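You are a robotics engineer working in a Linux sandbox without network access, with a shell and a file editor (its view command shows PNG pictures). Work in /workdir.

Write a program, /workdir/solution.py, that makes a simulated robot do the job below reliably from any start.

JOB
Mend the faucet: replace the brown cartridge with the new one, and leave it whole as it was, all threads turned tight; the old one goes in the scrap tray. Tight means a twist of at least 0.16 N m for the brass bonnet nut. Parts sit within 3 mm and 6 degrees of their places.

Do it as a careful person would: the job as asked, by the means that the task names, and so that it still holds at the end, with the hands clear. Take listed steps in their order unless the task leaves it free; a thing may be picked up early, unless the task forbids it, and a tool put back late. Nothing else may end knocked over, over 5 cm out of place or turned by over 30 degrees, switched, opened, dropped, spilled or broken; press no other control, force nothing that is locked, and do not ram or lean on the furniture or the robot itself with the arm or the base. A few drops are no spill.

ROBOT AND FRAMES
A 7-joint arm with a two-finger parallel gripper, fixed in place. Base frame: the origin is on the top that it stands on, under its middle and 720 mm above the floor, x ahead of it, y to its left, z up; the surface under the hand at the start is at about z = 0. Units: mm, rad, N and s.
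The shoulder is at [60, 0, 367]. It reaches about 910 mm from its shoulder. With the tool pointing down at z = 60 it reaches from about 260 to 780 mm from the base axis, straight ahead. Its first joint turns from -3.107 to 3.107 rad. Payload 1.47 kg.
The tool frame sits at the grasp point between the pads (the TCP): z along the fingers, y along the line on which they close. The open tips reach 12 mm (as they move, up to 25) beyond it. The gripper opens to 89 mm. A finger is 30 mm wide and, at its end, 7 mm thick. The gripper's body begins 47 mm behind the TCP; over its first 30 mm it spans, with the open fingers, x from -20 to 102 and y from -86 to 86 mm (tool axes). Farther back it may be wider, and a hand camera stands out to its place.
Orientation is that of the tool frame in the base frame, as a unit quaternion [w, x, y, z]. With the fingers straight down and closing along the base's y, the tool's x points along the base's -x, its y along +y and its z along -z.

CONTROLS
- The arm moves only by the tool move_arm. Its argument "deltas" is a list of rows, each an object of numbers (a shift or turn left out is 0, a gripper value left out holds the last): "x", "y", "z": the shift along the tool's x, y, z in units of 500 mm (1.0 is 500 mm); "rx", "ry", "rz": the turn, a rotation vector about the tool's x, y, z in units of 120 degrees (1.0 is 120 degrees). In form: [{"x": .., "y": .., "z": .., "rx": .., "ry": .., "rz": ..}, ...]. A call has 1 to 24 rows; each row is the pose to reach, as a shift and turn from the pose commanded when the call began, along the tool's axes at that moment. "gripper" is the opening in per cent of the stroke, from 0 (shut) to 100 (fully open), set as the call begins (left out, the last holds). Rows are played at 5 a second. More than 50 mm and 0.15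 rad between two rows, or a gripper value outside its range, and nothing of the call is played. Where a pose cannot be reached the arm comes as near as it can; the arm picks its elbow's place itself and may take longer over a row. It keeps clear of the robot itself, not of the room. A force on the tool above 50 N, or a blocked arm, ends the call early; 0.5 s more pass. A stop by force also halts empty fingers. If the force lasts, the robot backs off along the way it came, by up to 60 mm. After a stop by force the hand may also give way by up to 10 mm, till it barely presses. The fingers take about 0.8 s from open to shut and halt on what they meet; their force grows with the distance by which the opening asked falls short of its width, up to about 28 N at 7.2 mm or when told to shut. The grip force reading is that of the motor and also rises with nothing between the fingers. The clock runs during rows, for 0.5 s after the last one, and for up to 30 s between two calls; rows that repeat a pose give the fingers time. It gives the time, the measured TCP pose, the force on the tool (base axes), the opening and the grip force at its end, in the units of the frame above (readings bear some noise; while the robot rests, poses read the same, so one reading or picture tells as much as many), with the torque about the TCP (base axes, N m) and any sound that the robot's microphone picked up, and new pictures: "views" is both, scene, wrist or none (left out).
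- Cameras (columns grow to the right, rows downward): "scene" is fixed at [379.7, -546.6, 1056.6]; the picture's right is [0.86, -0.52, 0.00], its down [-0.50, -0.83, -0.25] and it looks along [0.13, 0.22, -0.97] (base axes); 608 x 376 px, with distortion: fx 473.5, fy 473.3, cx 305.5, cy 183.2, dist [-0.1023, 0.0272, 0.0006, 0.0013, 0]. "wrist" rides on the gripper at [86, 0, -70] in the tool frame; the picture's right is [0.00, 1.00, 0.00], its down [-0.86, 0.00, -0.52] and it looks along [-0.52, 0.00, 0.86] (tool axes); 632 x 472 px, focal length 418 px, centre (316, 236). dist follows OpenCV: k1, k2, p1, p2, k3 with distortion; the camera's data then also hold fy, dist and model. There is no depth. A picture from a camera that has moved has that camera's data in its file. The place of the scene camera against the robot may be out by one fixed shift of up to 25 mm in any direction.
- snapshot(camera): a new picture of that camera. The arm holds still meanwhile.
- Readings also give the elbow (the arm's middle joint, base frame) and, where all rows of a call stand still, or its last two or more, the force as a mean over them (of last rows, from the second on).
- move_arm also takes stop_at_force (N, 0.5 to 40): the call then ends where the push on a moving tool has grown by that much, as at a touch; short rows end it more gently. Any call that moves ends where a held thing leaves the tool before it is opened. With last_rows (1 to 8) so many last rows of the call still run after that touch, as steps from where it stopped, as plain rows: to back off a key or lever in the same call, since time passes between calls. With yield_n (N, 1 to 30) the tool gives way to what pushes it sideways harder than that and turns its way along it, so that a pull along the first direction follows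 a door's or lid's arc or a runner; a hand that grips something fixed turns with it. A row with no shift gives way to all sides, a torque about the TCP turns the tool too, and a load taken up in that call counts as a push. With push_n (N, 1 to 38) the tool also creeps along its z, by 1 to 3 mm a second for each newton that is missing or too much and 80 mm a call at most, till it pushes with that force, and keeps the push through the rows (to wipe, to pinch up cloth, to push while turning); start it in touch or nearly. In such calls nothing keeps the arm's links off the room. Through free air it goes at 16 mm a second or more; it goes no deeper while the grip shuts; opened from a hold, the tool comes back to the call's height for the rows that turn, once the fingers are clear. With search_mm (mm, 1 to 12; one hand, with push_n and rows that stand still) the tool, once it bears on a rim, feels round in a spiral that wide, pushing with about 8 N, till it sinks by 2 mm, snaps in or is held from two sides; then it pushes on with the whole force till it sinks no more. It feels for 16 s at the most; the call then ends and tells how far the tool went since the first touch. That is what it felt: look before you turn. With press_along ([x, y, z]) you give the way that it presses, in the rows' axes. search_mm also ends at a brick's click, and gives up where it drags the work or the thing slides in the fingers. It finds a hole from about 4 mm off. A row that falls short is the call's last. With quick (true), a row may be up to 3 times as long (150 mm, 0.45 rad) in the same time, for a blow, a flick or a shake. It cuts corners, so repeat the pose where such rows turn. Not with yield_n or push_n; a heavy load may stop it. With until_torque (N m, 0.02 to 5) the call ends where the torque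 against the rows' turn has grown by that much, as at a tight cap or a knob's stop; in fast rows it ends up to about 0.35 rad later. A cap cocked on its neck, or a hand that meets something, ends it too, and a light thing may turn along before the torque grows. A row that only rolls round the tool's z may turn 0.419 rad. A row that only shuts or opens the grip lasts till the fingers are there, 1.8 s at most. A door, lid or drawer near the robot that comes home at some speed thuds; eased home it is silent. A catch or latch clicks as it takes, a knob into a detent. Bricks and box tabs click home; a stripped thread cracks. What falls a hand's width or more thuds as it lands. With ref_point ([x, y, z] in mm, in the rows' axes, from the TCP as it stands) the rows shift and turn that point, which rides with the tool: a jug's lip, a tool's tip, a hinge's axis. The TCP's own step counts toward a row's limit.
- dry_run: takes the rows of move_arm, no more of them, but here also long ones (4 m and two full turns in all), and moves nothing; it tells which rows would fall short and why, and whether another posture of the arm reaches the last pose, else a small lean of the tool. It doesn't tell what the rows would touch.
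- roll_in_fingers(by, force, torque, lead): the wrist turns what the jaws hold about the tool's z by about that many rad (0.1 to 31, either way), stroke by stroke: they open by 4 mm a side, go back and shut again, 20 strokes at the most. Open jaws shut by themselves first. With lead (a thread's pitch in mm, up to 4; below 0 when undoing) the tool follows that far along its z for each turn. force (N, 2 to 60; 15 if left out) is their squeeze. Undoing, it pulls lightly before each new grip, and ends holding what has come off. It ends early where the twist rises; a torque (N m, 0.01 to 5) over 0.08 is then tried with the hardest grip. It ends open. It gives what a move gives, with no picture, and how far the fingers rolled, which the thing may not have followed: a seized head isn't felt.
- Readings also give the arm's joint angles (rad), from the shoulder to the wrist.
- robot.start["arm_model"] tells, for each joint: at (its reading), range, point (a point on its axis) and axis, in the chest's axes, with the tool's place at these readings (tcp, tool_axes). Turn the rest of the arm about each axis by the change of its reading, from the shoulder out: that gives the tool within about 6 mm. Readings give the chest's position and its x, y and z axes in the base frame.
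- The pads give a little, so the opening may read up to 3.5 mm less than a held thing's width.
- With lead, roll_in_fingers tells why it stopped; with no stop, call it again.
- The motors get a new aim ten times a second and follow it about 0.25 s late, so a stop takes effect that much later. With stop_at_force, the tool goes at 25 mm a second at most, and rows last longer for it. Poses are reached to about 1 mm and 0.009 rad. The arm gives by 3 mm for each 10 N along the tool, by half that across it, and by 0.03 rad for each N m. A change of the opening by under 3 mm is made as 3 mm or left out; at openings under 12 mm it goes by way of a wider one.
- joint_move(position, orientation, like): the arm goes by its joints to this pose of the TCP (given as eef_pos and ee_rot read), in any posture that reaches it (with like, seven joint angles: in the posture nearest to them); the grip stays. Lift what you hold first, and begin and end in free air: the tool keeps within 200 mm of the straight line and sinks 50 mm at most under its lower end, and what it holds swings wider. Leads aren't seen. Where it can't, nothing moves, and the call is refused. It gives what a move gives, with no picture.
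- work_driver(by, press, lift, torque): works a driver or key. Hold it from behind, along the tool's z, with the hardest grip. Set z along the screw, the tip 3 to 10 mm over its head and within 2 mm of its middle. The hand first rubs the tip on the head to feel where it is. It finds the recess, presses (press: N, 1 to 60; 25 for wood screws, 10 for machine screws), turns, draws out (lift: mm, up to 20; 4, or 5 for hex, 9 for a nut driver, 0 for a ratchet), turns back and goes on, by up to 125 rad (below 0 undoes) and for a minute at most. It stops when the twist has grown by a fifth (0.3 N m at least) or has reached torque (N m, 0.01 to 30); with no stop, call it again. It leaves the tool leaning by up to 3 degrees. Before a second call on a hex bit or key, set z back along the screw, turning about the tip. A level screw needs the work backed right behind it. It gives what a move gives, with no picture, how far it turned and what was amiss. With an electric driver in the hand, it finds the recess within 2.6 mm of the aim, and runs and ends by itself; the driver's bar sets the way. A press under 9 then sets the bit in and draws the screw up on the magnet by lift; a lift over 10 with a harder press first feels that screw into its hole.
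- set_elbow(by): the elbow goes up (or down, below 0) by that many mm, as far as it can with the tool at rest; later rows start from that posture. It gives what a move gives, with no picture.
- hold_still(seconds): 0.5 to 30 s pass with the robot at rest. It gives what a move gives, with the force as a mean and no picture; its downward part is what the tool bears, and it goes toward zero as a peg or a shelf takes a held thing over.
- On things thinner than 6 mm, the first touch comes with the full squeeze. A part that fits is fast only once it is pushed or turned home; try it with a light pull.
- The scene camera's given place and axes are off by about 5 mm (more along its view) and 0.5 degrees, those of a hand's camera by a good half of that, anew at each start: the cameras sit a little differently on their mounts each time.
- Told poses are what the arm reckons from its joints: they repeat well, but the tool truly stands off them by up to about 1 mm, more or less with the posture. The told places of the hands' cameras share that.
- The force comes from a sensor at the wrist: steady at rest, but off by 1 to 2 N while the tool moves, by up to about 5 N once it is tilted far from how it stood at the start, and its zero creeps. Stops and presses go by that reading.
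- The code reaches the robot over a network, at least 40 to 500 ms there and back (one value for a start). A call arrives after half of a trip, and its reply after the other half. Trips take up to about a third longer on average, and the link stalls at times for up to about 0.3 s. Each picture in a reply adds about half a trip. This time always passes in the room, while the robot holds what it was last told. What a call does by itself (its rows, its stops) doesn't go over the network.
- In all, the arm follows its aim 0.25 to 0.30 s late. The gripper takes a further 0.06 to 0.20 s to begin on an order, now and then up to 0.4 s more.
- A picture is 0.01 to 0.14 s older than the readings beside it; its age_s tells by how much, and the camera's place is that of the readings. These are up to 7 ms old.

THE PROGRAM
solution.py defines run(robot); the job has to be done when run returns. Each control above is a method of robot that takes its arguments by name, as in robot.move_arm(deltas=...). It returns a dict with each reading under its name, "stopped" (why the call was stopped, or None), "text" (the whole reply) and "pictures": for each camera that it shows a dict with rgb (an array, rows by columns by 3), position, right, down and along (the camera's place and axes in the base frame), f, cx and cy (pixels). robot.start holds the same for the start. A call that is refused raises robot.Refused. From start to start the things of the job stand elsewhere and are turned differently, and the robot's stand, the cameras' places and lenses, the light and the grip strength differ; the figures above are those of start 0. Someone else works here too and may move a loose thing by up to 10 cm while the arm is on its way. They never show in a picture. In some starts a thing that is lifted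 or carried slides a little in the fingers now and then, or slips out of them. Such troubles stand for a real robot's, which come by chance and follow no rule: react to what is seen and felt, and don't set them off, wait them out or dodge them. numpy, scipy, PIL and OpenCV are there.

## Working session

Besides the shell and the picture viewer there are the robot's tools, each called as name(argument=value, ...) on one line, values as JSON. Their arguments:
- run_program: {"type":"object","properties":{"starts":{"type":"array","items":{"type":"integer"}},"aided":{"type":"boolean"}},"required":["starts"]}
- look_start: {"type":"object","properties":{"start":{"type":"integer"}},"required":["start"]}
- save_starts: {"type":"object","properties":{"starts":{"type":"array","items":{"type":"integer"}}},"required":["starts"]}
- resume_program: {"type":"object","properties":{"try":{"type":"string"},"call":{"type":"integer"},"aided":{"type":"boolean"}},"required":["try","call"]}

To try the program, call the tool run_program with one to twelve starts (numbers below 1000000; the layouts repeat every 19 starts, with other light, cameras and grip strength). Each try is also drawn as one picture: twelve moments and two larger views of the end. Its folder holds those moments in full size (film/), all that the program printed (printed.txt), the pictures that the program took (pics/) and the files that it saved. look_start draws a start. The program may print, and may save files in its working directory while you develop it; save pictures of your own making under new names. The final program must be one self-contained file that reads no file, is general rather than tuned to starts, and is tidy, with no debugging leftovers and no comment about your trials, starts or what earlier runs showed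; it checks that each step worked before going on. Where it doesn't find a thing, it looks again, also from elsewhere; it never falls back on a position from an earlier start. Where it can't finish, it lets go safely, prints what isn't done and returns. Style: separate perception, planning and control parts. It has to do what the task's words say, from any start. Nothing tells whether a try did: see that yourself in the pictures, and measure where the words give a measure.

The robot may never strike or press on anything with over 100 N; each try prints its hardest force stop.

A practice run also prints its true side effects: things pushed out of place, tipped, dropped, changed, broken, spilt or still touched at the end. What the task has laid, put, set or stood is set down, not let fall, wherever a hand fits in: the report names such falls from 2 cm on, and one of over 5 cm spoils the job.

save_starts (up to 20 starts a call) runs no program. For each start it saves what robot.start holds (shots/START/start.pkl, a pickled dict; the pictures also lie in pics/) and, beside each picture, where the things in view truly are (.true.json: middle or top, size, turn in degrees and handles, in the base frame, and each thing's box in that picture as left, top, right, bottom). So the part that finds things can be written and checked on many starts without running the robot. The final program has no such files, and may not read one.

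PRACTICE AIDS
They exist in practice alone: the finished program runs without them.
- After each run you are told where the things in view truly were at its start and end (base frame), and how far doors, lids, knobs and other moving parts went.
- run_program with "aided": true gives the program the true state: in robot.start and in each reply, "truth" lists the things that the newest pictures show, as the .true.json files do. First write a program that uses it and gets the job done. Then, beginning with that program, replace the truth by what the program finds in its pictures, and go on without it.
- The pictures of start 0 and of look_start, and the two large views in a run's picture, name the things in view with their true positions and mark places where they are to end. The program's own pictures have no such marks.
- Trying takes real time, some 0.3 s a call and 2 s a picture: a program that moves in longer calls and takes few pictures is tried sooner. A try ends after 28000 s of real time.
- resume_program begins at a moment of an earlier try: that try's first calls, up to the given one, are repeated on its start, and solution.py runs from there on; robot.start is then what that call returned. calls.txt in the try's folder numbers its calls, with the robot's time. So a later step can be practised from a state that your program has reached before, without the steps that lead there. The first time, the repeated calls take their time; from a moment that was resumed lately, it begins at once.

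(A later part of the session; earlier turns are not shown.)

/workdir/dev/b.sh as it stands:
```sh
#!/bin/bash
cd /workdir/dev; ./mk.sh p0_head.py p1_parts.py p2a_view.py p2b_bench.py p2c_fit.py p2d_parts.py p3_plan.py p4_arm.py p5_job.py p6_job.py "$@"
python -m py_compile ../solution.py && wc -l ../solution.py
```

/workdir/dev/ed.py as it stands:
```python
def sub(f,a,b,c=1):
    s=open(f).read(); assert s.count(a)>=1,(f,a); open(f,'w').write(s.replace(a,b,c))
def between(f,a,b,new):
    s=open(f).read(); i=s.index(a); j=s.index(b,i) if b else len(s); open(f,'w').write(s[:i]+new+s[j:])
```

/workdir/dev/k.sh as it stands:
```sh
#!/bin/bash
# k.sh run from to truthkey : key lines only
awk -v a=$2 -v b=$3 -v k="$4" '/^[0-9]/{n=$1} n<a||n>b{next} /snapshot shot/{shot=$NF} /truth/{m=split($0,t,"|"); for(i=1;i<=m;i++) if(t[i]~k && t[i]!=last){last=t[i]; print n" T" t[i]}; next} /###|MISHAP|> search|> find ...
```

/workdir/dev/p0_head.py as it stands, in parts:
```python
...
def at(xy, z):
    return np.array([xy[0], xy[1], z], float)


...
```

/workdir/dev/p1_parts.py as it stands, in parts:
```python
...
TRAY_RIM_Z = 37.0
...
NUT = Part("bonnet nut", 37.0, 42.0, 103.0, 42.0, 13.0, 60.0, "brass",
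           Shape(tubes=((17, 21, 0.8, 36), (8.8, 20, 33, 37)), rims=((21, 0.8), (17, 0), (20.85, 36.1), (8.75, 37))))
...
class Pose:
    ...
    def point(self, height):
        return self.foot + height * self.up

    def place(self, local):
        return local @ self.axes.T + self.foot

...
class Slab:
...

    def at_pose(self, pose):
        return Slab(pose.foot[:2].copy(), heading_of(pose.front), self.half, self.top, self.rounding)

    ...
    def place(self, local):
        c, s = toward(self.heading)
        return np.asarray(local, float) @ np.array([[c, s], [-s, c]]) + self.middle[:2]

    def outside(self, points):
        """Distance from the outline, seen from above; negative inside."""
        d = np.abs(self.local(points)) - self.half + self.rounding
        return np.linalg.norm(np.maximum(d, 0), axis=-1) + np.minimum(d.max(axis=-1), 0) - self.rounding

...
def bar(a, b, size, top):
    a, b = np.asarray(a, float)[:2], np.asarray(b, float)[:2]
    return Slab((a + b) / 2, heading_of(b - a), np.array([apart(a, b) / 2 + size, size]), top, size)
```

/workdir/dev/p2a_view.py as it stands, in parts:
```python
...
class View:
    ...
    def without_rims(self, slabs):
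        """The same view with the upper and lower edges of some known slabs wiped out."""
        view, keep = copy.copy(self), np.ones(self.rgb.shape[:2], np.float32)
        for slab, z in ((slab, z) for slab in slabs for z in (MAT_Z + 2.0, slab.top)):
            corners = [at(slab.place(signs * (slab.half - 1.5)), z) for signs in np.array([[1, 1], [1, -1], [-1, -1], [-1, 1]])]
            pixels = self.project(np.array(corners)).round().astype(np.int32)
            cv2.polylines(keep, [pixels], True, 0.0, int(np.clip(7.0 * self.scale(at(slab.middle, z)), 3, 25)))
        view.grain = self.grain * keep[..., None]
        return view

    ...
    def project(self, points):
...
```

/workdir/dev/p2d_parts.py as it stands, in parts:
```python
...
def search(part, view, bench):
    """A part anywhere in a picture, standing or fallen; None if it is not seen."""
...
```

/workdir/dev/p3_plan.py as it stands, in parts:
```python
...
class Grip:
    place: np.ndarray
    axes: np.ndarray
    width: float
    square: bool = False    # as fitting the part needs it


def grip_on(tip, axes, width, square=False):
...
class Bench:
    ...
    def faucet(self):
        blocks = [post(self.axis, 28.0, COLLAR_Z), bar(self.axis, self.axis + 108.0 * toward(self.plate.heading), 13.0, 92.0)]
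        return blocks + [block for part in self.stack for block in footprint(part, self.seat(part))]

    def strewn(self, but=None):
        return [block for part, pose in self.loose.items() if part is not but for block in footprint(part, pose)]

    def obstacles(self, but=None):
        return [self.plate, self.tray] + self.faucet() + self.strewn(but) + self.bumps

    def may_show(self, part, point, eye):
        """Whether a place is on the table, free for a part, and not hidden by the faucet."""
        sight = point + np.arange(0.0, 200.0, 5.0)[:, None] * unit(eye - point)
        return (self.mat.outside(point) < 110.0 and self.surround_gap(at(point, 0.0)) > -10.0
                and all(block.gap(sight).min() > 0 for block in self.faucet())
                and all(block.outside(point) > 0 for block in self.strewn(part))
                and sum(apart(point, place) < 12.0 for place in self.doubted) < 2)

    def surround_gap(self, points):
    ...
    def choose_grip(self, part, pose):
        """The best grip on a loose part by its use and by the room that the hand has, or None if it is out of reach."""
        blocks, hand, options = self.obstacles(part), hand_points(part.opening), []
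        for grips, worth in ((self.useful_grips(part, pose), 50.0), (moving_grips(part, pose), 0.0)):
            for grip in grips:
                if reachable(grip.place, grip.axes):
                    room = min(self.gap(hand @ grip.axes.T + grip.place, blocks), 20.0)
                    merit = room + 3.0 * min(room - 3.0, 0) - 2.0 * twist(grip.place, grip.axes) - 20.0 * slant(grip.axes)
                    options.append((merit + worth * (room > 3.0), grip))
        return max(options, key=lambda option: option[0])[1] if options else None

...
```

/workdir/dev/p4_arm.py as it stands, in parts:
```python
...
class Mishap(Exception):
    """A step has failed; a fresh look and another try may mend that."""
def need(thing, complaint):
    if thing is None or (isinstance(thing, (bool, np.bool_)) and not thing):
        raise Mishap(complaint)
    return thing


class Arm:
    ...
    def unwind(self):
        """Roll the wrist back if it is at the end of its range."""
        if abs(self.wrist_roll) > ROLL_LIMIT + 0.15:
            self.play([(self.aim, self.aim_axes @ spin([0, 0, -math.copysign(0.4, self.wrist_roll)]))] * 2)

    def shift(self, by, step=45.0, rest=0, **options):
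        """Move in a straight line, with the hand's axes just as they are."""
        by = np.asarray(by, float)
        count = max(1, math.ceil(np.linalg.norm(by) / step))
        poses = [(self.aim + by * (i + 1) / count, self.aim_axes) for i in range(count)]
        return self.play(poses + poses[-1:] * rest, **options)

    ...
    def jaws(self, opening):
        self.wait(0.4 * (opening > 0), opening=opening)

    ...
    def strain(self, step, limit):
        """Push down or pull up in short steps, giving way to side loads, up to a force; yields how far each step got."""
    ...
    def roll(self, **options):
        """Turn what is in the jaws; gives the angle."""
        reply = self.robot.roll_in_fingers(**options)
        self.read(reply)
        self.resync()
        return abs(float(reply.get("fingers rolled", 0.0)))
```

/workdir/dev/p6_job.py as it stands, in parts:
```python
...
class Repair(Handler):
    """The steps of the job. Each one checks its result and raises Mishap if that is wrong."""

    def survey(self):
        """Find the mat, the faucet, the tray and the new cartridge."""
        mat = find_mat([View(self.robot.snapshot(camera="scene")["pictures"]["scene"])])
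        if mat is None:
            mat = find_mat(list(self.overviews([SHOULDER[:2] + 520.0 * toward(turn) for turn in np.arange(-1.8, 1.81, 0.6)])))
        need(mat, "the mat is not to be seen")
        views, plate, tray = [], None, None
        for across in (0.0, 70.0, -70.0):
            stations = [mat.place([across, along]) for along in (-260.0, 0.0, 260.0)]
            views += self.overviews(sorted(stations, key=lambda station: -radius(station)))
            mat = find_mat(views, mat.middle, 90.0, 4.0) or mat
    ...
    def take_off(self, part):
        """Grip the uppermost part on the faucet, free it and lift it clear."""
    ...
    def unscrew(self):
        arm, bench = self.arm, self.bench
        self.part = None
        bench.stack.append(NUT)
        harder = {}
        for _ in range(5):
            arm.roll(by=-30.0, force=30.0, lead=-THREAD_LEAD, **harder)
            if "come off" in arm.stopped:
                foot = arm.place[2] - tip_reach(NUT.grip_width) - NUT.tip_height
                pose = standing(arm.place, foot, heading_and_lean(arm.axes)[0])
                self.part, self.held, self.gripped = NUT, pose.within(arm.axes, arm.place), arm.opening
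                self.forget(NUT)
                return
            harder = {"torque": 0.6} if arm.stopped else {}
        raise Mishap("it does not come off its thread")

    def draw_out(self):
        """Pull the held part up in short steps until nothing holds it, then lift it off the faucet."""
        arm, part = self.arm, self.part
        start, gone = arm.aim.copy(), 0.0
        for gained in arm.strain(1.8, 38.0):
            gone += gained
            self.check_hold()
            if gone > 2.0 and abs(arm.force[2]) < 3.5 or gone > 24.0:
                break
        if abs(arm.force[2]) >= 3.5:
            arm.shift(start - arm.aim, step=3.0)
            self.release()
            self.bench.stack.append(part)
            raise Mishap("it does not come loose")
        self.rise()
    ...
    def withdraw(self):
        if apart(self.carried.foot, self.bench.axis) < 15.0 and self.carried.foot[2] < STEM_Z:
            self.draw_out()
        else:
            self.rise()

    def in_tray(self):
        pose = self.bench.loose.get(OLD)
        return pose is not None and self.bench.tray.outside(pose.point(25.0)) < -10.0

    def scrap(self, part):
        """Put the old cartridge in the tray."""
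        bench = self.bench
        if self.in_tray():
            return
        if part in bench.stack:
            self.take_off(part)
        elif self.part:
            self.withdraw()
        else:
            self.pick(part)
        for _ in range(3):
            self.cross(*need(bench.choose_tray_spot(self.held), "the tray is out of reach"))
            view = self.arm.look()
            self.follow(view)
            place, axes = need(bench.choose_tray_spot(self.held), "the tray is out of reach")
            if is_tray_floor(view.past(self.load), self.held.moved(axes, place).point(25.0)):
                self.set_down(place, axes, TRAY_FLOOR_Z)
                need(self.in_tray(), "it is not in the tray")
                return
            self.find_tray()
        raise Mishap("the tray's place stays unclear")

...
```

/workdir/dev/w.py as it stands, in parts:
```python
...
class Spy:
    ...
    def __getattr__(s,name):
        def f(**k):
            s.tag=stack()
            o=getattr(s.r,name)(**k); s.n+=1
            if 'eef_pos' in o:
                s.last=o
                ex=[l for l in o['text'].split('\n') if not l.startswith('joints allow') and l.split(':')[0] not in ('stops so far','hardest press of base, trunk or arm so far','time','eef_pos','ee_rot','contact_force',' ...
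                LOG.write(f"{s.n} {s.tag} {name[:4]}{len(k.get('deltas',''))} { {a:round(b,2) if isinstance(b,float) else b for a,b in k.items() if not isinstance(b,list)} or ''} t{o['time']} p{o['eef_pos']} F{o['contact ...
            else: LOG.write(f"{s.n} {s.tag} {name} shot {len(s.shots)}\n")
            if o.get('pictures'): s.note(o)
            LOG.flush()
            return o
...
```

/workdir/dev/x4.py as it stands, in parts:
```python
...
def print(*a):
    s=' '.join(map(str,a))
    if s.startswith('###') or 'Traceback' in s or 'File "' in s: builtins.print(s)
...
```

```bash
cd /workdir/dev && awk '/^[0-9]/{n=$1} n>=88&&n<=140' ../runs/032_start13/log.txt | grep -v snapshot | awk '/truth/{n=split($0,a,"|"); s=""; for(i=1;i<=n;i++) if(a[i]~/nut|body/) s=s a[i]; print "   T" s; next} {print}' | sed -E "s/ +/ /g; s/\[ /[/g; s/\.0([],])/\1/g; s/bonnet nut\/lay_aside.//" | cut -c1-210
```

```text
 T truth body [426, -329, 62] y-25.0 t0 nut [438, -304, 122] y-25.0 t0 
 > find_resting(limit ring, Pose([558.39 -405.24 11.71] h-39.4 up[-0.58 0.22 57.29]), True) = Pose([558.48 -405.22 11.71] h-39.4 up[-0.58 0.22 57.29]) [0.1s]
89 take_off.visit.cross.go move15 {'gripper': 67.57} t177.3 p[438.3, -305.4, 235.8] F[-0.3, 0.2, -0.2] w60.1 q7 1.34 Z[0.1, -0.1] M[-0.03, -0.05, 0] E647 
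 T truth body [426, -329, 62] y-25.0 t0 nut [438, -304, 122] y-25.0 t0 
 > follow_plate(Slab([437.68 -305.28] h-114.75)) = Slab([437.68 -305.18] h-114.72) [0.1s]
 > find_on_axis(bonnet nut, Pose([437.68 -305.18 103. ] h-114.7 up[0. 0. 57.3]), 0.00, 3.00) = (Pose([437.46 -305.18 103. ] h-114.7 up[0. 0. 57.3]), 0.71) [0.1s]
91 take_off.close_on.go move2 t179.2 p[438.2, -305.6, 235.8] F[-0.3, 0.2, -0.1] w60.1 q7 1.34 Z[0.1, -0.1] M[-0.03, -0.06, 0] E647 
92 take_off.close_on move21 {'stop_at_force': 5.0} t184.3 p[438.3, -304.9, 140] F[-0.5, 0.1, -0.1] w60.1 q7 1.356 Z[0.1, -0.1] M[-0.01, -0.08, 0] E623 
93 take_off.close_on move1 {'gripper': 0.0} t186.3 p[438, -304.8, 140.2] F[-0.5, 0.3, 0] w42.0 q7 1.354 Z[-0, -0] M[-0.05, -0.08, 0] E624 
 T truth body [426, -329, 62] y-25.0 t0 nut [438, -304, 122] y-25.0 t0 
 > centre_in_hand(bonnet nut, Pose([437.36 -304.99 103.13] h-114.6 up[0. -0.01 57.3 ])) = (Pose([437.4 -304.38 103.13] h-114.6 up[0. -0.01 57.3 ]), 0.70) [0.1s]
95 take_off.unscrew roll0 {'by': -30, 'force': 30, 'lead': -1.5} t249.2 p[437.9, -304.6, 145.3] F[-0.3, -0.1, -0.3] w63.1 q7 -3.07 Z[0.1, 0.3] M[0.02, -0.06, 0] E614 ['fingers rolled: -14.155', 'strokes: 6']
96 take_off.unscrew roll0 {'by': -30, 'force': 30, 'lead': -1.5} t314.0 p[437.6, -304.7, 149.4] F[-0.6, 0, -0.5] w63.1 q7 -3.065 Z[-0.2, 0.5] M[-0.01, -0.1, 0] E616 ['fingers rolled: -12.566', 'strokes: 5']
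97 take_off.unscrew roll0 {'by': -30, 'force': 30, 'lead': -1.5} t388.1 p[438.1, -304, 151.4] F[-0.4, 0, -0.8] w62.9 q7 0.997 Z[-0, 0.7] M[-0.02, -0.07, 0] E628 ['fingers rolled: -5.55', 'strokes: 7']
98 take_off.unscrew roll0 {'by': -30, 'force': 30, 'lead': -1.5} t450.4 p[438.1, -304.5, 156.5] F[-0.1, 0.4, -0.9] w62.4 q7 -3.06 Z[0, 0.7] M[-0.08, -0.03, 0] E612 ['fingers rolled: -13.98', 'strokes: 6']
99 take_off.unscrew roll0 {'by': -30, 'force': 30, 'lead': -1.5} t521.6 p[438.5, -304.3, 160.6] F[-0.2, 0.3, -0.6] w63.1 q7 -3.056 Z[0.3, 0.4] M[-0.05, -0.04, 0] E615 ['fingers rolled: -12.584', 'strokes: 6']
!!! MISHAP ('it does not come off its thread',)
100 bonnet nut/recover move6 t523.7 p[438.5, -304.3, 160.7] F[-0.1, 0.2, -0.6] w63.1 q7 -3.056 Z[0.3, 0.4] M[-0.04, -0.03, 0] E615 
101 bonnet nut/recover move3 {'gripper': 84.57} t525.5 p[438.5, -304.3, 160.6] F[-0.1, -0.1, -0.3] w75.2 q7 -3.056 Z[0.3, 0.4] M[0, -0.03, 0] E615 
102 bonnet nut/recover.rise move2 t526.8 p[438.6, -304.4, 160.9] F[-0.2, 0.3, -0.6] w75.2 q7 -2.702 Z[0.3, 0.2] M[-0.05, -0.04, 0.01] E619 
103 take_off.visit.cross set_0 {'by': 300.0} t528.2 p[438.4, -304.2, 160.6] F[-0.1, 0.1, -0.6] w75.2 q7 -2.768 Z[0.3, 0.2] M[-0.03, -0.03, 0] E623 ['out of reach, approached as far as the arm can: row 1']
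104 take_off.visit.cross.go move24 {'gripper': 67.57} t533.9 p[438.5, -305, 236.6] F[-0.1, 0.1, -0.7] w60.3 q7 -0.119 Z[-0.3, -0.1] M[-0.03, -0.03, 0] E647 
105 take_off.visit.cross.go move12 t537.2 p[437.8, -304.8, 236.4] F[-0.4, 0.3, -0.5] w60.3 q7 1.356 Z[-0.4, -0.1] M[-0.07, -0.06, 0] E648 
 T truth body [426, -329, 62] y-24.0 t0 nut [437, -304, 126] y159.0 t0 
 > follow_plate(Slab([437.68 -305.18] h-114.72)) = Slab([437.4 -304.48] h-113.99) [0.1s]
 > find_on_axis(bonnet nut, Pose([437.18 -304.48 103. ] h-114.0 up[0. 0. 57.3]), 0.00, 3.00) = (Pose([437.51 -302.71 103. ] h-114.0 up[0. 0. 57.3]), 0.68) [0.1s]
 > find_on_axis(bonnet nut, Pose([437.18 -304.48 103. ] h-114.0 up[0. 0. 57.3]), 45.00, 4.00) = (Pose([437.04 -304.75 108.24] h-114.0 up[0. 0. 57.3]), 0.74) [0.6s]
107 take_off.close_on.go move2 t539.7 p[438.2, -302.9, 236.3] F[-0.3, 0.2, -0.6] w60.3 q7 1.37 Z[0.4, 0.2] M[-0.04, -0.06, 0] E648 
108 take_off.close_on move21 {'stop_at_force': 5.0} t544.8 p[437.6, -302.8, 139.5] F[0, 0.2, -0.9] w60.3 q7 1.422 Z[0.3, 0.2] M[-0.05, -0.02, 0] E623 
109 take_off.close_on move1 {'gripper': 0.0} t547.0 p[438.3, -303.4, 139.7] F[2.5, -1.3, -0.7] w42.0 q7 1.421 Z[0.1, 0.2] M[-0.03, -0.02, -0.01] E623 
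 T truth body [426, -329, 62] y-24.0 t0 nut [437, -304, 126] y159.0 t0 
 > centre_in_hand(bonnet nut, Pose([437.62 -302.86 103.01] h-114.4 up[-0.01 0.09 57.3 ])) = (Pose([438.48 -301.8 103.01] h-114.4 up[-0.01 0.09 57.3 ]), 0.33) [0.1s]
111 take_off.unscrew roll0 {'by': -30, 'force': 30, 'lead': -1.5} t610.0 p[438.3, -304.2, 145.9] F[-0.6, 0, -0.9] w62.9 q7 -3.07 Z[0.1, -0] M[-0.02, -0.11, 0] E618 ['fingers rolled: -14.155', 'strokes: 6']
112 take_off.unscrew roll0 {'by': -30, 'force': 30, 'lead': -1.5} t674.2 p[437.7, -303.3, 148.5] F[-0.7, 0.1, -0.8] w62.9 q7 -0.12 Z[0.1, 0.2] M[-0.02, -0.11, 0] E627 ['fingers rolled: -6.213', 'strokes: 6']
113 take_off.unscrew roll0 {'by': -30, 'force': 30, 'lead': -1.5} t698.6 p[437.5, -303.5, 154.9] F[-0.5, 0.2, -1.8] w41.2 q7 -3.068 Z[-0, 0.5] M[-0.04, -0.09, 0] E616 ['fingers rolled: -6.458', 'strokes: 3', 's
114 take_off.draw_out move3 t700.1 p[437.7, -303.2, 157.1] F[-0.5, 0.1, -1.4] w41.2 q7 -3.07 Z[0, 0.6] M[-0.02, -0.09, 0] E617 
115 take_off.draw_out.rise move2 t701.4 p[437.6, -303.3, 157.5] F[-0.3, 0.3, -1.5] w41.2 q7 -2.717 Z[0.1, 0.3] M[-0.05, -0.06, 0.01] E620 
116 take_off.draw_out.rise move1 t702.5 p[437.1, -303.3, 174.3] F[-0.1, 0.2, -1.5] w41.2 q7 -2.749 Z[0.2, 0.4] M[-0.04, -0.03, 0] E627 
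117 take_off.draw_out.rise move3 {'gripper': 52.03} t704.0 p[437.7, -303.2, 227.2] F[-0.8, -0.6, -0.9] w45.6 q7 -2.827 Z[0, 0.6] M[0.06, -0.12, 0.01] E642 
118 take_off.draw_out.rise move4 t705.6 p[437.7, -302.9, 227.2] F[-0.5, 0.2, -0.8] w45.6 q7 -2.827 Z[0, 0.6] M[-0.05, -0.09, 0] E642 
119 take_off.draw_out.rise move1 {'gripper': 0.0} t707.1 p[437.7, -302.9, 227.1] F[-0.7, 0.2, -0.7] w0.0 q7 -2.827 Z[0, 0.6] M[-0.05, -0.12, 0] E642 
 T truth body [426, -328, 62] y-23.0 t0 nut [437, -303, 126] y-58.0 t0 
### SLIP bonnet nut take_off.draw_out.rise at [437.7, -302.9, 227.1] -> [([437, -303, 126], 0)]
!!! MISHAP ('the held thing left the tool (test)',)
121 bonnet nut/recover move6 t709.7 p[437.7, -302.9, 227.2] F[-0.5, 0.1, -0.9] w0.0 q7 -2.827 Z[0, 0.6] M[-0.03, -0.09, 0.01] E642 
122 bonnet nut/recover move3 {'gripper': 67.57} t711.8 p[437.7, -303, 227.1] F[-0.6, 0.1, -1] w60.1 q7 -2.827 Z[0, 0.6] M[-0.03, -0.11, 0.01] E642 
123 bonnet nut/recover.rise move2 t713.1 p[437.5, -303, 228] F[-0.6, 0.2, -0.9] w60.1 q7 -2.449 Z[0.2, 0.5] M[-0.05, -0.1, 0.01] E643 
124 bonnet nut/recover.locate.overviews.cross.go move24 t719.0 p[407.5, -279.2, 337.5] F[0, -0.1, -0.5] w60.1 q7 -0.639 Z[-22.9, 18.7] M[0, -0.07, 0.01] E626 
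125 bonnet nut/recover.locate.overviews.cross.go move1 t720.0 p[407.9, -279.2, 337.7] F[-0.2, 0, -0.4] w60.1 q7 -0.641 Z[-23.1, 18.6] M[-0.01, -0.09, 0.01] E626 
126 bonnet nut/recover.locate.overviews.cross set_0 {'by': 300.0} t721.6 p[408, -279.2, 337.2] F[-0.1, 0.2, -0.4] w60.1 q7 -0.309 Z[-22.9, 18.7] M[-0.05, -0.07, -0.01] E653 ['out of reach, approached as far as 
 T truth body [426, -328, 62] y-23.0 t0 nut [437, -303, 126] y-58.0 t0 
 > search(bonnet nut) = None [0.7s]
128 bonnet nut/recover.locate.visit.cross.go move12 t726.2 p[437.8, -304.6, 235.6] F[-0.5, 0.4, -0.9] w60.1 q7 1.545 Z[-0, -0] M[-0.06, -0.09, 0] E639 
 T truth body [426, -328, 62] y-23.0 t0 nut [437, -303, 126] y-58.0 t0 
 > follow_plate(Slab([437.4 -304.48] h-113.99)) = Slab([437.3 -303.86] h-112.97) [0.1s]
 > find_on_axis(bonnet nut, Pose([437.18 -304.48 103. ] h-114.0 up[0. 0. 57.3]), 45.00, 4.00) = (Pose([436.83 -304.12 108.29] h-114.0 up[0. 0. 57.3]), 0.74) [0.7s]
130 take_off.visit.cross.go move2 {'gripper': 67.57} t728.8 p[438.2, -303.5, 235.6] F[-0.3, 0.3, -0.7] w60.1 q7 1.529 Z[0, 0.2] M[-0.05, -0.07, 0.01] E639 
 T truth body [426, -328, 62] y-23.0 t0 nut [437, -303, 126] y-58.0 t0 
 > follow_plate(Slab([437.3 -303.86] h-112.97)) = Slab([437.23 -304. ] h-112.93) [0.1s]
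 > find_on_axis(bonnet nut, Pose([437.01 -304. 103. ] h-112.9 up[0. 0. 57.3]), 0.00, 3.00) = (Pose([437.15 -302.16 103. ] h-112.9 up[0. 0. 57.3]), 0.66) [0.1s]
 > find_on_axis(bonnet nut, Pose([437.01 -304. 103. ] h-112.9 up[0. 0. 57.3]), 45.00, 4.00) = (Pose([436.75 -304.32 108.5 ] h-112.9 up[0. 0. 57.3]), 0.74) [0.6s]
132 take_off.close_on.go move2 t731.2 p[437.6, -302.3, 235.6] F[-0.3, 0.3, -0.9] w60.1 q7 1.527 Z[0, 0.2] M[-0.06, -0.06, 0] E640 
133 take_off.close_on move20 {'stop_at_force': 5.0} t736.1 p[437.9, -302.2, 139.4] F[-0.5, 0.2, -0.6] w60.1 q7 1.696 Z[-0, -0] M[-0.05, -0.09, 0.01] E606 
134 take_off.close_on move1 {'gripper': 0.0} t737.6 p[438.3, -302, 139.6] F[-0.4, 0.2, -0.5] w41.2 q7 1.696 Z[-0.1, 0.1] M[-0.04, -0.1, 0.02] E607 
 T truth body [426, -328, 62] y-23.0 t0 nut [437, -303, 126] y-58.0 t0 
 > centre_in_hand(bonnet nut, Pose([437.6 -302.3 103.19] h-112.9 up[-0.01 -0.05 57.3 ])) = (Pose([438.41 -298.94 103.19] h-112.9 up[-0.01 -0.05 57.3 ]), 0.33) [0.1s]
136 take_off.unscrew roll0 {'by': -30, 'force': 30, 'lead': -1.5} t800.5 p[437.2, -303.5, 148.4] F[-0.1, 0.5, -0.9] w62.0 q7 -2.92 Z[-0.3, 0.2] M[-0.08, -0.05, 0] E597 ['fingers rolled: -14.155', 'strokes: 6']
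137 take_off.unscrew roll0 {'by': -30, 'force': 30, 'lead': -1.5} t866.0 p[437.3, -302.8, 150.6] F[-0.2, 0.7, -0.5] w62.0 q7 -0.534 Z[-0.3, 0.1] M[-0.11, -0.06, 0] E628 ['fingers rolled: -6.615', 'strokes: 6']
138 take_off.unscrew roll0 {'by': -30, 'force': 30, 'lead': -1.5} t874.9 p[437.3, -303.1, 156.8] F[-0.2, 0.6, -1.5] w41.6 q7 -3.07 Z[0, 0.1] M[-0.1, -0.05, 0] E619 ['fingers rolled: -2.793', 'strokes: 2', 'stop
139 take_off.draw_out move3 t876.4 p[437.2, -303.4, 159.2] F[-0.1, 0.5, -1.5] w41.6 q7 -3.06 Z[-0.1, 0.1] M[-0.09, -0.04, 0.01] E619 
140 take_off.draw_out.rise move2 t877.7 p[437.4, -303, 159.2] F[0, 0.4, -1.5] w41.6 q7 -2.707 Z[-0, -0] M[-0.06, -0.02, 0] E622 
```

```bash
cd /workdir/dev && cat > /tmp/e.py <<'EOF'
from ed import *
sub('w.py',"""E{o['elbow'][2]:.0f} {ex or ''}""","""E{o['elbow'][2]:.0f} J{[round(q,2) for q in o['joint angles'][:6]]} {ex or ''}""")
# nut: own light pull
sub('p6_job.py','''            if "come off" in arm.stopped:
                foot''','''            off, harder = "come off" in arm.stopped, {"torque": 0.6} if arm.stopped else {}
            if off or self.follows_pull():
                foot''')
sub('p6_job.py','''                return
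            harder = {"torque": 0.6} if arm.stopped else {}
        raise Mishap("it does not come off its thread")
''','''                return
        raise Mishap("it does not come off its thread")

    def follows_pull(self):
        """Grip the nut and pull lightly; tells whether it came along, and else lets go of it."""
        arm = self.arm
        arm.unwind()
        arm.jaws(0.0)
        need(arm.opening > NUT.grip_width - 3.0, "it is not between the fingers")
        start = arm.aim.copy()
        if sum(itertools.islice(arm.strain(1.5, 6.0), 6)) > 7.0:
            return True
        arm.shift(start - arm.aim, step=3.0)
        arm.jaws(NUT.opening)
        return False
''')
# tray walls, set down again
sub('p1_parts.py','''    def at_pose(self, pose):''','''    def corners(self, more):
        return self.place(np.array([[1, 1], [1, -1], [-1, -1], [-1, 1]]) * (self.half + more))

    def at_pose(self, pose):''')
sub('p2a_view.py','''            corners = [at(slab.place(signs * (slab.half - 1.5)), z) for signs in np.array([[1, 1], [1, -1], [-1, -1], [-1, 1]])]
            pixels = self.project(np.array(corners)).round().astype(np.int32)
''','''            pixels = self.project(np.array([at(corner, z) for corner in slab.corners(-1.5)])).round().astype(np.int32)
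''')
sub('p3_plan.py','''    square: bool = False    # as fitting the part needs it
''','''    square: bool = False    # as fitting the part needs it
    clear: bool = False     # whether the hand has room for it
''')
sub('p3_plan.py','''    def obstacles(self, but=None):
        return [self.plate, self.tray] + self.faucet() + self.strewn(but) + self.bumps
''','''    def obstacles(self, but=None):
        """Blocks around all things but one part; if that lies in the tray, the tray counts by its walls alone."""
        tray = [self.tray]
        if self.in_tray(but):
            corners = self.tray.corners(3.0)
            tray = [bar(a, b, 8.0, TRAY_RIM_Z) for a, b in zip(corners, np.roll(corners, 1, axis=0))]
        return [self.plate] + tray + self.faucet() + self.strewn(but) + self.bumps

    def in_tray(self, part):
        return part in self.loose and self.tray.outside(self.loose[part].point(0.32 * part.height)) < -10.0
''')
sub('p3_plan.py','''options.append((merit + worth * (room > 3.0), grip))''','''options.append((merit + worth * (room > 3.0), replace(grip, clear=room > 3.0)))''')
between('p6_job.py','    def in_tray(self):','        if part in bench.stack:\n            self.take_off(part)\n        elif self.part:\n            self.withdraw()\n        else:','''    def scrap(self, part):
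        """Set the old cartridge down in the tray. If it has fallen in, that is done anew where the hand has room."""
        bench = self.bench
        if bench.in_tray(part):
            grip = bench.choose_grip(part, bench.loose[part])
            if self.scrapped or grip is None or not grip.clear:
                return
            self.scrapped = True
''')
sub('p6_job.py','''                need(self.in_tray(), "it is not in the tray")
''','''                self.scrapped = need(bench.in_tray(part), "it is not in the tray")
''')
sub('p6_job.py','''        if self.in_tray():
            self.last_seen''','''        if self.bench.in_tray(part):
            self.last_seen''')
sub('p6_job.py','''raises Mishap if that is wrong."""

''','''raises Mishap if that is wrong."""

    scrapped = False        # whether the hand has dealt with the old cartridge in the tray

''')
EOF
PYTHONPATH=. python /tmp/e.py; grep -n "in_tray" p*.py; sed -n '/def unscrew/,/def draw_out/p' p6_job.py; ./b.sh w.py st.py
```

```text
p3_plan.py:270:        if self.in_tray(but):
p3_plan.py:275:    def in_tray(self, part):
p6_job.py:144:        if bench.in_tray(part):
p6_job.py:162:                self.scrapped = need(bench.in_tray(part), "it is not in the tray")
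p6_job.py:286:        if self.bench.in_tray(part):
    def unscrew(self):
        arm, bench = self.arm, self.bench
        self.part = None
        bench.stack.append(NUT)
        harder = {}
        for _ in range(5):
            arm.roll(by=-30.0, force=30.0, lead=-THREAD_LEAD, **harder)
            off, harder = "come off" in arm.stopped, {"torque": 0.6} if arm.stopped else {}
            if off or self.follows_pull():
                foot = arm.place[2] - tip_reach(NUT.grip_width) - NUT.tip_height
                pose = standing(arm.place, foot, heading_and_lean(arm.axes)[0])
                self.part, self.held, self.gripped = NUT, pose.within(arm.axes, arm.place), arm.opening
                self.forget(NUT)
                return
        raise Mishap("it does not come off its thread")

    def follows_pull(self):
        """Grip the nut and pull lightly; tells whether it came along, and else lets go of it."""
        arm = self.arm
        arm.unwind()
        arm.jaws(0.0)
        need(arm.opening > NUT.grip_width - 3.0, "it is not between the fingers")
        start = arm.aim.copy()
        if sum(itertools.islice(arm.strain(1.5, 6.0), 6)) > 7.0:
            return True
        arm.shift(start - arm.aim, step=3.0)
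        arm.jaws(NUT.opening)
        return False

    def draw_out(self):
2134 ../solution.py
```

run_program(starts=[4,13], aided=true)

```text
start 4: the program ran to its end; ended at 936 s after 558 calls; force stops 0; side effects: none; picture: runs/033_start4/film.png
truly, at the start (base frame, mm): faucet body middle [351.0, -327.0, 62.0], turned -38.0 degrees; new cartridge middle [745.0, -180.0, 52.0], turned -22.0 degrees; chrome faucet lever middle [350.0, -329.0, 169.0], turned -38.0 degrees; chrome dome cover middle [368.0, -306.0, 127.0], turned -38.0 degrees; scrap tray top [738.0, -354.0, 16.0], turned 47.0 degrees; leaflet middle [465.0, -29.0, 133.0], turned 1.0 degrees
truly, at the end (base frame, mm): faucet body middle [351.0, -327.0, 62.0], turned -38.0 degrees; new cartridge middle [716.0, -113.0, 16.0], turned 22.0 degrees; white thrust washer middle [598.0, -287.0, 15.0], turned -130.0 degrees; red limit ring middle [495.0, -341.0, 16.0], turned 39.0 degrees; chrome faucet lever middle [484.0, -229.0, 24.0], turned 40.0 degrees; brass bonnet nut middle [172.0, -400.0, 33.0], turned 159.0 degrees; chrome dome cover middle [209.0, -252.0, 40.0], turned 30.0 degrees; brown cartridge middle [741.0, -357.0, 56.0], turned 38.0 degrees; scrap tray top [742.0, -352.0, 16.0], turned 46.0 degrees; faucet parts board middle [470.0, -293.0, 6.0], turned 0.0 degrees
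### FAILED install new cartridge

start 13: the program ran to its end; ended at 1130 s after 553 calls; force stops 0; side effects: none; picture: runs/033_start13/film.png
truly, at the start (base frame, mm): faucet body middle [426.0, -329.0, 62.0], turned -25.0 degrees; new cartridge middle [768.0, -213.0, 52.0], turned -122.0 degrees; chrome faucet lever middle [425.0, -331.0, 169.0], turned -25.0 degrees; chrome dome cover middle [438.0, -304.0, 127.0], turned -25.0 degrees; scrap tray top [674.0, -364.0, 16.0], turned -64.0 degrees
truly, at the end (base frame, mm): faucet body middle [426.0, -329.0, 62.0], turned -24.0 degrees; new cartridge middle [768.0, -213.0, 52.0], turned -122.0 degrees; white thrust washer middle [168.0, -313.0, 15.0], turned 19.0 degrees; red limit ring middle [559.0, -405.0, 16.0], turned 51.0 degrees; chrome faucet lever middle [574.0, -195.0, 24.0], turned 91.0 degrees; brass bonnet nut middle [272.0, -389.0, 31.0], turned -61.0 degrees; chrome dome cover middle [273.0, -286.0, 40.0], turned 37.0 degrees; brown cartridge middle [319.0, -209.0, 25.0], turned 27.0 degrees; scrap tray top [674.0, -364.0, 16.0], turned -64.0 degrees; leaflet middle [488.0, -27.0, 133.0], turned 1.0 degrees; faucet parts board middle [450.0, -299.0, 6.0], turned 0.0 degrees
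### FAILED scrap old cartridge
```

```bash
cd /workdir/dev && cat > jq.py <<'EOF'
import sys,re,math
for run in sys.argv[1:]:
    last=None; print('==',run); n=0
    for l in open(f'/workdir/runs/{run}/log.txt'):
        m=re.search(r'^(\d+) (.*?) (move|set_|roll|join|hold)\d.* p\[([^\]]*)\].* E(\d+) J\[([^\]]*)\](.*)',l)
        if not m: continue
        p=[float(x) for x in m[4].split(',')]; J=[float(x) for x in m[6].split(',')]
        if last is None or abs(J[2]-last)>0.5 or m[3]=='join' or 'leant' in l or 'at its end' in l:
            n+=1
            if n<45: print(m[1],m[2][-38:],m[3],'r',round(math.hypot(p[0]-60,p[1])),'b',round(math.atan2(p[1],p[0]-60),2),'z',round(p[2]),'E',m[5],J,'LEANT' if 'leant' in l else '','END' if 'at its end' in l else '')
            last=J[2]
EOF
python jq.py 033_start4 033_start13
```

```text
== 033_start4
2 /survey.overviews.cross.go move r 682 b -0.41 z 338 E 620 [-0.62, 0.38, 0.24, 1.74, -0.17, 0.48]  
80 bonnet nut/lay_aside.take_off.unscrew roll r 433 b -0.78 z 143 E 629 [-1.74, 0.37, 0.94, 2.36, -0.52, 0.62]  
101 net nut/recover.locate.overviews.cross set_ r 352 b -1.06 z 337 E 593 [-1.43, -0.87, 0.4, 2.87, 0.56, 0.61]  
104 sher/lay_aside.take_off.visit.cross.go move r 434 b -0.78 z 237 E 641 [-2.4, -0.36, 1.57, 2.29, 0.47, 0.9]  
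115 washer/lay_aside.park.cross.go move r 608 b -0.53 z 172 E 521 [-2.97, -0.92, 2.16, 1.56, 0.83, 1.12]  
123 sher/recover.locate.overviews.cross.go move r 570 b -0.53 z 337 E 637 [-2.22, -0.39, 1.63, 2.16, 0.79, 0.51]  
143 old cartridge/scrap.cross set_ r 434 b -0.78 z 172 E 645 [-3.05, -0.23, 2.28, 2.36, 0.28, 0.65]  
145 old cartridge/scrap.cross.go move r 756 b -0.48 z 173 E 391 [-3.06, -1.47, 1.68, 1.01, 1.56, 1.26]  
152 idge/recover.locate.overviews.cross.go move r 754 b -0.48 z 205 E 399 [-3.06, -1.46, 1.59, 1.0, 1.59, 1.34]  END
155 rtridge/recover.locate.overviews.cross move r 739 b -0.48 z 319 E 451 [-3.06, -1.29, 1.52, 0.97, 1.49, 1.49]  END
157 idge/recover.locate.overviews.cross.go move r 738 b -0.48 z 324 E 459 [-3.06, -1.25, 1.58, 0.96, 1.42, 1.47]  END
160 rtridge/recover.locate.overviews.cross move r 736 b -0.48 z 334 E 468 [-3.06, -1.21, 1.62, 0.96, 1.37, 1.46]  END
161 rtridge/recover.locate.overviews.cross join r 460 b -0.48 z 430 E 663 [-0.52, -0.07, 0.04, 1.82, 0.01, 1.39]  
218 idge/recover.locate.overviews.cross.go move r 336 b -1.18 z 337 E 584 [-0.39, -0.91, -0.49, 2.77, -0.97, 1.08]  
226 artridge/recover.locate.visit.cross.go move r 433 b -0.78 z 236 E 660 [0.44, 0.01, -1.22, 2.32, 0.02, 0.82]  
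228 idge/recover.locate.overviews.cross.go move r 705 b -0.39 z 337 E 602 [0.02, 0.5, -0.49, 1.62, 0.4, 0.55]  
260 artridge/recover.locate.visit.cross.go move r 433 b -0.78 z 236 E 659 [0.59, 0.04, -1.37, 2.31, 0.05, 0.83]  
262 idge/recover.locate.overviews.cross.go move r 704 b -0.39 z 338 E 601 [0.05, 0.51, -0.53, 1.62, 0.44, 0.55]  
294 artridge/recover.locate.visit.cross.go move r 433 b -0.78 z 235 E 660 [0.55, 0.01, -1.32, 2.32, 0.01, 0.81]  
296 idge/recover.locate.overviews.cross.go move r 704 b -0.39 z 337 E 601 [0.05, 0.51, -0.53, 1.62, 0.43, 0.56]  
328 artridge/recover.locate.visit.cross.go move r 433 b -0.78 z 235 E 660 [0.5, 0.02, -1.28, 2.32, 0.02, 0.82]  
330 idge/recover.locate.overviews.cross.go move r 704 b -0.39 z 337 E 602 [0.02, 0.5, -0.5, 1.62, 0.41, 0.55]  
362 artridge/recover.locate.visit.cross.go move r 433 b -0.78 z 235 E 660 [0.48, 0.01, -1.26, 2.33, 0.01, 0.81]  
364 idge/recover.locate.overviews.cross.go move r 705 b -0.39 z 338 E 602 [0.04, 0.5, -0.51, 1.62, 0.42, 0.55]  
396 artridge/recover.locate.visit.cross.go move r 433 b -0.78 z 236 E 660 [0.48, 0.01, -1.26, 2.32, 0.01, 0.81]  
398 idge/recover.locate.overviews.cross.go move r 704 b -0.39 z 336 E 602 [0.04, 0.5, -0.52, 1.62, 0.43, 0.55]  
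430 artridge/recover.locate.visit.cross.go move r 432 b -0.78 z 236 E 660 [0.51, 0.02, -1.29, 2.32, 0.02, 0.82]  
432 idge/recover.locate.overviews.cross.go move r 704 b -0.39 z 337 E 601 [0.04, 0.51, -0.52, 1.61, 0.43, 0.56]  
463 artridge/recover.locate.visit.cross.go move r 433 b -0.78 z 235 E 660 [0.5, 0.02, -1.28, 2.32, 0.03, 0.82]  
465 idge/recover.locate.overviews.cross.go move r 705 b -0.39 z 338 E 601 [0.04, 0.51, -0.52, 1.61, 0.42, 0.56]  
496 artridge/recover.locate.visit.cross.go move r 433 b -0.78 z 236 E 660 [0.49, 0.01, -1.27, 2.32, 0.02, 0.82]  
498 idge/recover.locate.overviews.cross.go move r 704 b -0.39 z 338 E 602 [0.04, 0.5, -0.52, 1.62, 0.43, 0.56]  
529 artridge/recover.locate.visit.cross.go move r 433 b -0.78 z 236 E 660 [0.53, 0.02, -1.32, 2.32, 0.03, 0.82]  
531 idge/recover.locate.overviews.cross.go move r 704 b -0.39 z 337 E 600 [0.06, 0.51, -0.54, 1.61, 0.44, 0.57]  
== 033_start13
2 /survey.overviews.cross.go move r 671 b -0.42 z 336 E 619 [-0.96, 0.41, 0.6, 1.77, -0.44, 0.51]  
14 /calibrate.cross.go move r 487 b -0.68 z 240 E 648 [-0.68, 0.16, -0.01, 2.11, 0.01, 0.87]  
96 bonnet nut/lay_aside.take_off.unscrew roll r 486 b -0.68 z 145 E 614 [-1.36, 0.45, 0.7, 2.16, -0.46, 0.68]  
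132 t nut/lay_aside.take_off.draw_out.rise move r 485 b -0.68 z 227 E 608 [-1.88, 0.56, 1.31, 2.1, -0.66, 0.99]  
134 bonnet nut/lay_aside.park.cross set_ r 485 b -0.68 z 227 E 644 [-1.36, 0.23, 0.71, 2.13, -0.2, 0.84]  
139 bonnet nut/lay_aside.park.set_down move r 445 b -1.07 z 54 E 598 [-1.28, 0.5, 0.17, 2.31, -0.26, 0.34]  
184 idge/recover.locate.overviews.cross.go move r 663 b -0.54 z 338 E 622 [-1.15, 0.4, 0.68, 1.81, -0.48, 0.51]  
193 idge/recover.locate.overviews.cross.go move r 557 b -0.49 z 338 E 661 [-0.65, -0.02, 0.16, 2.26, 0.01, 0.36]  
365 dge/scrap.find_tray.overviews.cross.go move r 560 b -0.49 z 337 E 660 [-1.23, -0.01, 0.74, 2.24, 0.01, 0.36]  
399 old cartridge/scrap.cross.go move r 697 b -0.52 z 135 E 521 [-0.52, 0.85, 0.04, 1.44, -0.33, 0.63]  
459 dge/scrap.find_tray.overviews.cross.go move r 560 b -0.48 z 337 E 660 [-1.07, -0.01, 0.58, 2.24, 0.01, 0.36]  
503 old cartridge/scrap.cross.go move r 697 b -0.52 z 135 E 521 [-0.46, 0.85, -0.04, 1.43, -0.24, 0.63]  
545 artridge/leave.lay_aside.park.cross.go move r 315 b -0.65 z 135 E 662 [-1.41, -0.18, 0.78, 3.0, -0.33, 0.01]  
553 old cartridge/leave move r 315 b -0.65 z 339 E 610 [-0.41, -0.79, -0.13, 2.73, -0.31, 0.96]  
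```

```bash
cd /workdir/dev && for r in 4 13; do echo == $r; grep "###\|MISHAP" ../runs/033_start$r/log.txt | sed -E 's/\.0([],])/\1/g' | cut -c1-150 | uniq -c; done
```

```text
== 4
      1 ### SLIP limit ring limit ring/lay_aside.park.cross.go at [524.7, -340.7, 216.5] -> [([495, -341, 16], 0)]
      1 !!! MISHAP ('the held thing left the tool (test)',)
      1 ### SLIP bonnet nut bonnet nut/lay_aside.park.cross.go at [250.2, -340.1, 226.5] -> [([172, -400, 33], 90)]
      1 !!! MISHAP ('the held thing left the tool (test)',)
      1 ### SLIP washer washer/lay_aside.park.cross.go at [583.2, -310, 129.6] -> [([598, -287, 15], 180)]
      1 !!! MISHAP ('the held thing left the tool (test)',)
      1 ### SLIP old cartridge old cartridge/scrap.cross.go at [728.9, -349.8, 172.7] -> [([654, -345, 52], 0)]
      1 !!! MISHAP ('the held thing left the tool (test)',)
      4 !!! MISHAP ('the arm fell short',)
      1 ### SLIP new cartridge new cartridge/install.fit.visit.cross.go at [667.7, -204.8, 235.5] -> [([716, -113, 16], 107)]
      1 !!! MISHAP ('the held thing left the tool (test)',)
     11 !!! MISHAP ('it is not to be seen',)
      1 !!! MISHAP ('no try worked',)
      1 ### FAILED install new cartridge
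== 13
      1 ### SLIP limit ring limit ring/lay_aside.take_off.draw_out.rise at [438.3, -305.2, 215.6] -> [([437, -304, 144], 0)]
      1 !!! MISHAP ('the held thing left the tool (test)',)
      1 ### SLIP bonnet nut bonnet nut/lay_aside.take_off.draw_out.rise at [438.6, -304.8, 226.5] -> [([437, -304, 126], 0)]
      1 !!! MISHAP ('the held thing left the tool (test)',)
      1 ### SLIP old cartridge old cartridge/scrap.cross.go at [663.5, -358.8, 150.2] -> [([699, -382, 29], 90)]
      1 !!! MISHAP ('the held thing left the tool (test)',)
     11 !!! MISHAP ("the tray's place stays unclear",)
      1 !!! MISHAP ('no try worked',)
      1 ### FAILED scrap old cartridge
```

```bash
cd /workdir/dev && cat fk.py | head -50; ./k.sh 033_start13 170 215 brown 190 | head -30; grep -m6 "is_tray_floor" ../runs/033_start13/log.txt
```

```text
import pickle,numpy as np,re,glob,math
from scipy.spatial.transform import Rotation as R
np.set_printoptions(precision=2,suppress=True,linewidth=200)
M=pickle.load(open('/workdir/shots/1/start.pkl','rb'))['arm_model']
def fk(q):
    P=np.array(M['point']+[M['tcp']],float); A=np.array(M['axis'],float)
    for i in range(7):
        r=R.from_rotvec(A[i]*(q[i]-M['at'][i])).as_matrix()
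        P[i+1:]=(P[i+1:]-P[i])@r.T+P[i]; A[i+1:]=A[i+1:]@r.T
    return P+[0,0,367]
def swivel(q):
    P=fk(q); s,e,w=P[1],P[3],P[4]; d=(w-s)/np.linalg.norm(w-s); o=(e-s)-d*((e-s)@d); up=np.array([0,0,1.])-d*d[2]; up/=np.linalg.norm(up)
    return math.atan2(o@np.cross(up,d),o@up)
if __name__=='__main__':
  for run in ('013_start1','013_start3','013_start5','013_start18'):
    last=None; out=[]
    for l in open(f'/workdir/runs/{run}/log.txt'):
        m=re.search(r'^\d+ (.*?) (move_arm|roll).* q\[(.*?)\]',l)
        if m and m.group(1)!=last and m.group(1).split(' ')[0] in('survey','calib','put','grip'):
            last=m.group(1); q=eval(m.group(3)); out.append(f"{last[:9]} {swivel(q):.1f}/{fk(q)[3][2]:.0f}")
    print(run,' | '.join(out))
176 T brown [439, -304, 164] y-24.0 t0
176 s47 > choose_tray_spot = ([662 -359 61], [-0 0. ])
178 s47 178 old cartridge/scrap.cross.go move3 {'gripper': 33.56} t512.5 p[663.6, -358.8, 150.2] F[-0.3, 0.1, -0.6] w29.5 q7 0.185 Z[-0.3, -0]  E455 J[-0.78, 1.11, 0.51, 0.92, -0.48, 1.2] ['
181 T brown [699, -382, 29] y71.0 t90
181 s48 ### SLIP old cartridge old cartridge/scrap.cross.go at [663.5, -358.8, 150.2] -> [([699, -382, 29], 90)]
181 s48 !!! MISHAP ('the held thing left the tool (test)',)
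185 s49 > search(old cartridge) = None
189 s51 > search(old cartridge) = None
192 s52 > search(old cartridge) = None
194 s53 > search(old cartridge) = Pose([662 -369 29. ] h71.5 up[54 -18 0. ])
194 s53 > choose_grip = Grip([680 -375 46.6 ] [-0 0.3 ] False)
194 s53 > choose_grip = Grip([680 -375 46.6 ] [-0 0.3 ] False)
196 s54 > rest = Pose([662 -370 29. ] h71.8 up[54 -17 0. ])
200 T brown [699, -381, 28] y72.0 t90
201 s55 > choose_tray_spot = ([665 -348 46], [-1 0.3 ])
203 T brown [675, -365, 117] y28.0 t90
203 s56 > choose_tray_spot = ([665 -348 46], [-1 0.3 ])
205 T brown [663, -359, 325] y69.0 t76
207 T brown [748, -442, 325] y68.0 t76
209 T brown [746, -276, 324] y78.0 t76
211 T brown [577, -275, 324] y72.0 t76
211 s60 > choose_tray_spot = ([664 -345.5 46], [-1 0.3 ])
213 T brown [674, -362, 117] y28.0 t90
213 s61 > choose_tray_spot = ([664 -345.5 46], [-1 0.3 ])
215 T brown [661, -357, 325] y69.0 t76
     > is_tray_floor([ 668.03 -353.5    28.5 ]) = False [0.0s]
     > is_tray_floor([ 666.62 -350.86   28.5 ]) = False [0.0s]
     > is_tray_floor([ 666.62 -350.86   28.5 ]) = False [0.0s]
     > is_tray_floor([ 666.62 -350.86   28.5 ]) = False [0.0s]
     > is_tray_floor([ 666.62 -350.86   28.5 ]) = False [0.0s]
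     > is_tray_floor([ 666.62 -350.86   28.5 ]) = False [0.0s]
```

```bash
cd /workdir/dev && ./k.sh 033_start4 160 262 "new" 190 | head -24; ./k.sh 033_start4 143 200 "brown" 190 | head -24
```

```text
160 s 160 old cartridge/recover.locate.overviews.cross move6 t345.2 p[714.5, -337.2, 334.3] F[0.1, -0.1, 0.2] w68.3 q7 -0.421 q56 [1.37, 1.459] Z[-15.2, 7.9]  E468 J[-3.06, -1.21, 1.62, 0.96
160 s !!! MISHAP ('the arm fell short',)
163 T new [745, -180, 52] y-22.0 t0 
163 s40 > search(old cartridge) = Pose([652 -345 12.5 ] h-0.0 up[0. 0. 57.3])
163 s40 > choose_grip = Grip([652 -345 57.8 ] [-0 0. ] True)
165 s41 > rest = Pose([652 -345 12.5 ] h-0.0 up[0. 0. 57.3])
170 s42 > choose_tray_spot = ([727 -350 62], [-0 0.3 ])
172 s43 > choose_tray_spot = ([727 -350 62], [-0 0.3 ])
177 s44 > rest = Pose([738 -356 16] h-28.0 up[-0 0. 57.3 ])
177 s44 > choose_grip = Grip([745 -180 74] [-0 0. ] True)
179 s45 > rest = Pose([742 -179 12.5 ] h-0.0 up[0. 0. 57.3])
186 s46 186 new cartridge/install.fit.visit.cross.go move3 {'gripper': 23.65} t393.7 p[667.7, -204.8, 235.6] F[0.3, -0.6, -0.1] w20.4 q7 0.309 Z[-0.4, 0]  E565 J[-0.3, 0.67, -0.04, 1.36, 0.0
189 T new [716, -113, 16] y22.0 t107 
189 s47 ### SLIP new cartridge new cartridge/install.fit.visit.cross.go at [667.7, -204.8, 235.5] -> [([716, -113, 16], 107)]
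189 s47 !!! MISHAP ('the held thing left the tool (test)',)
193 s48 > search(new cartridge) = None
197 s50 > search(new cartridge) = None
199 s51 > search(new cartridge) = None
201 s52 > search(new cartridge) = None
203 s53 > search(new cartridge) = None
205 s54 > search(new cartridge) = None
207 s55 > search(new cartridge) = None
209 s56 > search(new cartridge) = None
211 s57 > search(new cartridge) = None
145 s 145 old cartridge/scrap.cross.go move3 {'gripper': 33.67} t325.4 p[730.4, -348.6, 173.1] F[-0.2, -0.3, 0] w29.7 q7 -0.464 q56 [1.557, 1.262] Z[-14.9, 7.9]  E391 J[-3.06, -1.47, 1.68, 1
148 T brown [654, -345, 52] y37.0 t0
148 s39 ### SLIP old cartridge old cartridge/scrap.cross.go at [728.9, -349.8, 172.7] -> [([654, -345, 52], 0)]
148 s39 !!! MISHAP ('the held thing left the tool (test)',)
152 s39 152 old cartridge/recover.locate.overviews.cross.go move8 t333.9 p[728.7, -349, 205.3] F[0.2, -0.6, -0.5] w44.5 q7 -0.454 q56 [1.59, 1] Z[-14.9, 7.9]  E399 J[-3.06, -1.46, 1.59, 1, 1
152 s39 !!! MISHAP ('the arm fell short',)
155 s39 155 old cartridge/recover.locate.overviews.cross move12 t339.2 p[715.7, -340.3, 318.9] F[0.4, -0.6, -0.4] w56.3 q7 -0.433 q56 [1.487, 1.494] Z[-15.1, 7.9]  E451 J[-3.06, -1.29, 1.52,
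155 s39 !!! MISHAP ('the arm fell short',)
157 s39 157 old cartridge/recover.locate.overviews.cross.go move5 t341.1 p[715.2, -339.4, 324.1] F[0.3, -0.4, 0] w56.3 q7 -0.426 q56 [1.421, 1.471] Z[-15.1, 7.9]  E459 J[-3.06, -1.25, 1.58, 
157 s39 !!! MISHAP ('the arm fell short',)
160 s39 160 old cartridge/recover.locate.overviews.cross move6 t345.2 p[714.5, -337.2, 334.3] F[0.1, -0.1, 0.2] w68.3 q7 -0.421 q56 [1.37, 1.459] Z[-15.2, 7.9]  E468 J[-3.06, -1.21, 1.62, 0.
160 s39 !!! MISHAP ('the arm fell short',)
163 s40 > search(old cartridge) = Pose([652 -345 12.5 ] h-0.0 up[0. 0. 57.3])
163 s40 > choose_grip = Grip([652 -345 57.8 ] [-0 0. ] True)
165 s41 > rest = Pose([652 -345 12.5 ] h-0.0 up[0. 0. 57.3])
169 T brown [654, -346, 52] y37.0 t0
170 s42 > choose_tray_spot = ([727 -350 62], [-0 0.3 ])
172 T brown [730, -352, 146] y40.0 t17
172 s43 > choose_tray_spot = ([727 -350 62], [-0 0.3 ])
177 T brown [741, -357, 56] y38.0 t0
177 s44 > rest = Pose([738 -356 16] h-28.0 up[-0 0. 57.3 ])
177 s44 > choose_grip = Grip([745 -180 74] [-0 0. ] True)
179 s45 > rest = Pose([742 -179 12.5 ] h-0.0 up[0. 0. 57.3])
186 s46 186 new cartridge/install.fit.visit.cross.go move3 {'gripper': 23.65} t393.7 p[667.7, -204.8, 235.6] F[0.3, -0.6, -0.1] w20.4 q7 0.309 Z[-0.4, 0]  E565 J[-0.3, 0.67, -0.04, 1.36, 0.0
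```

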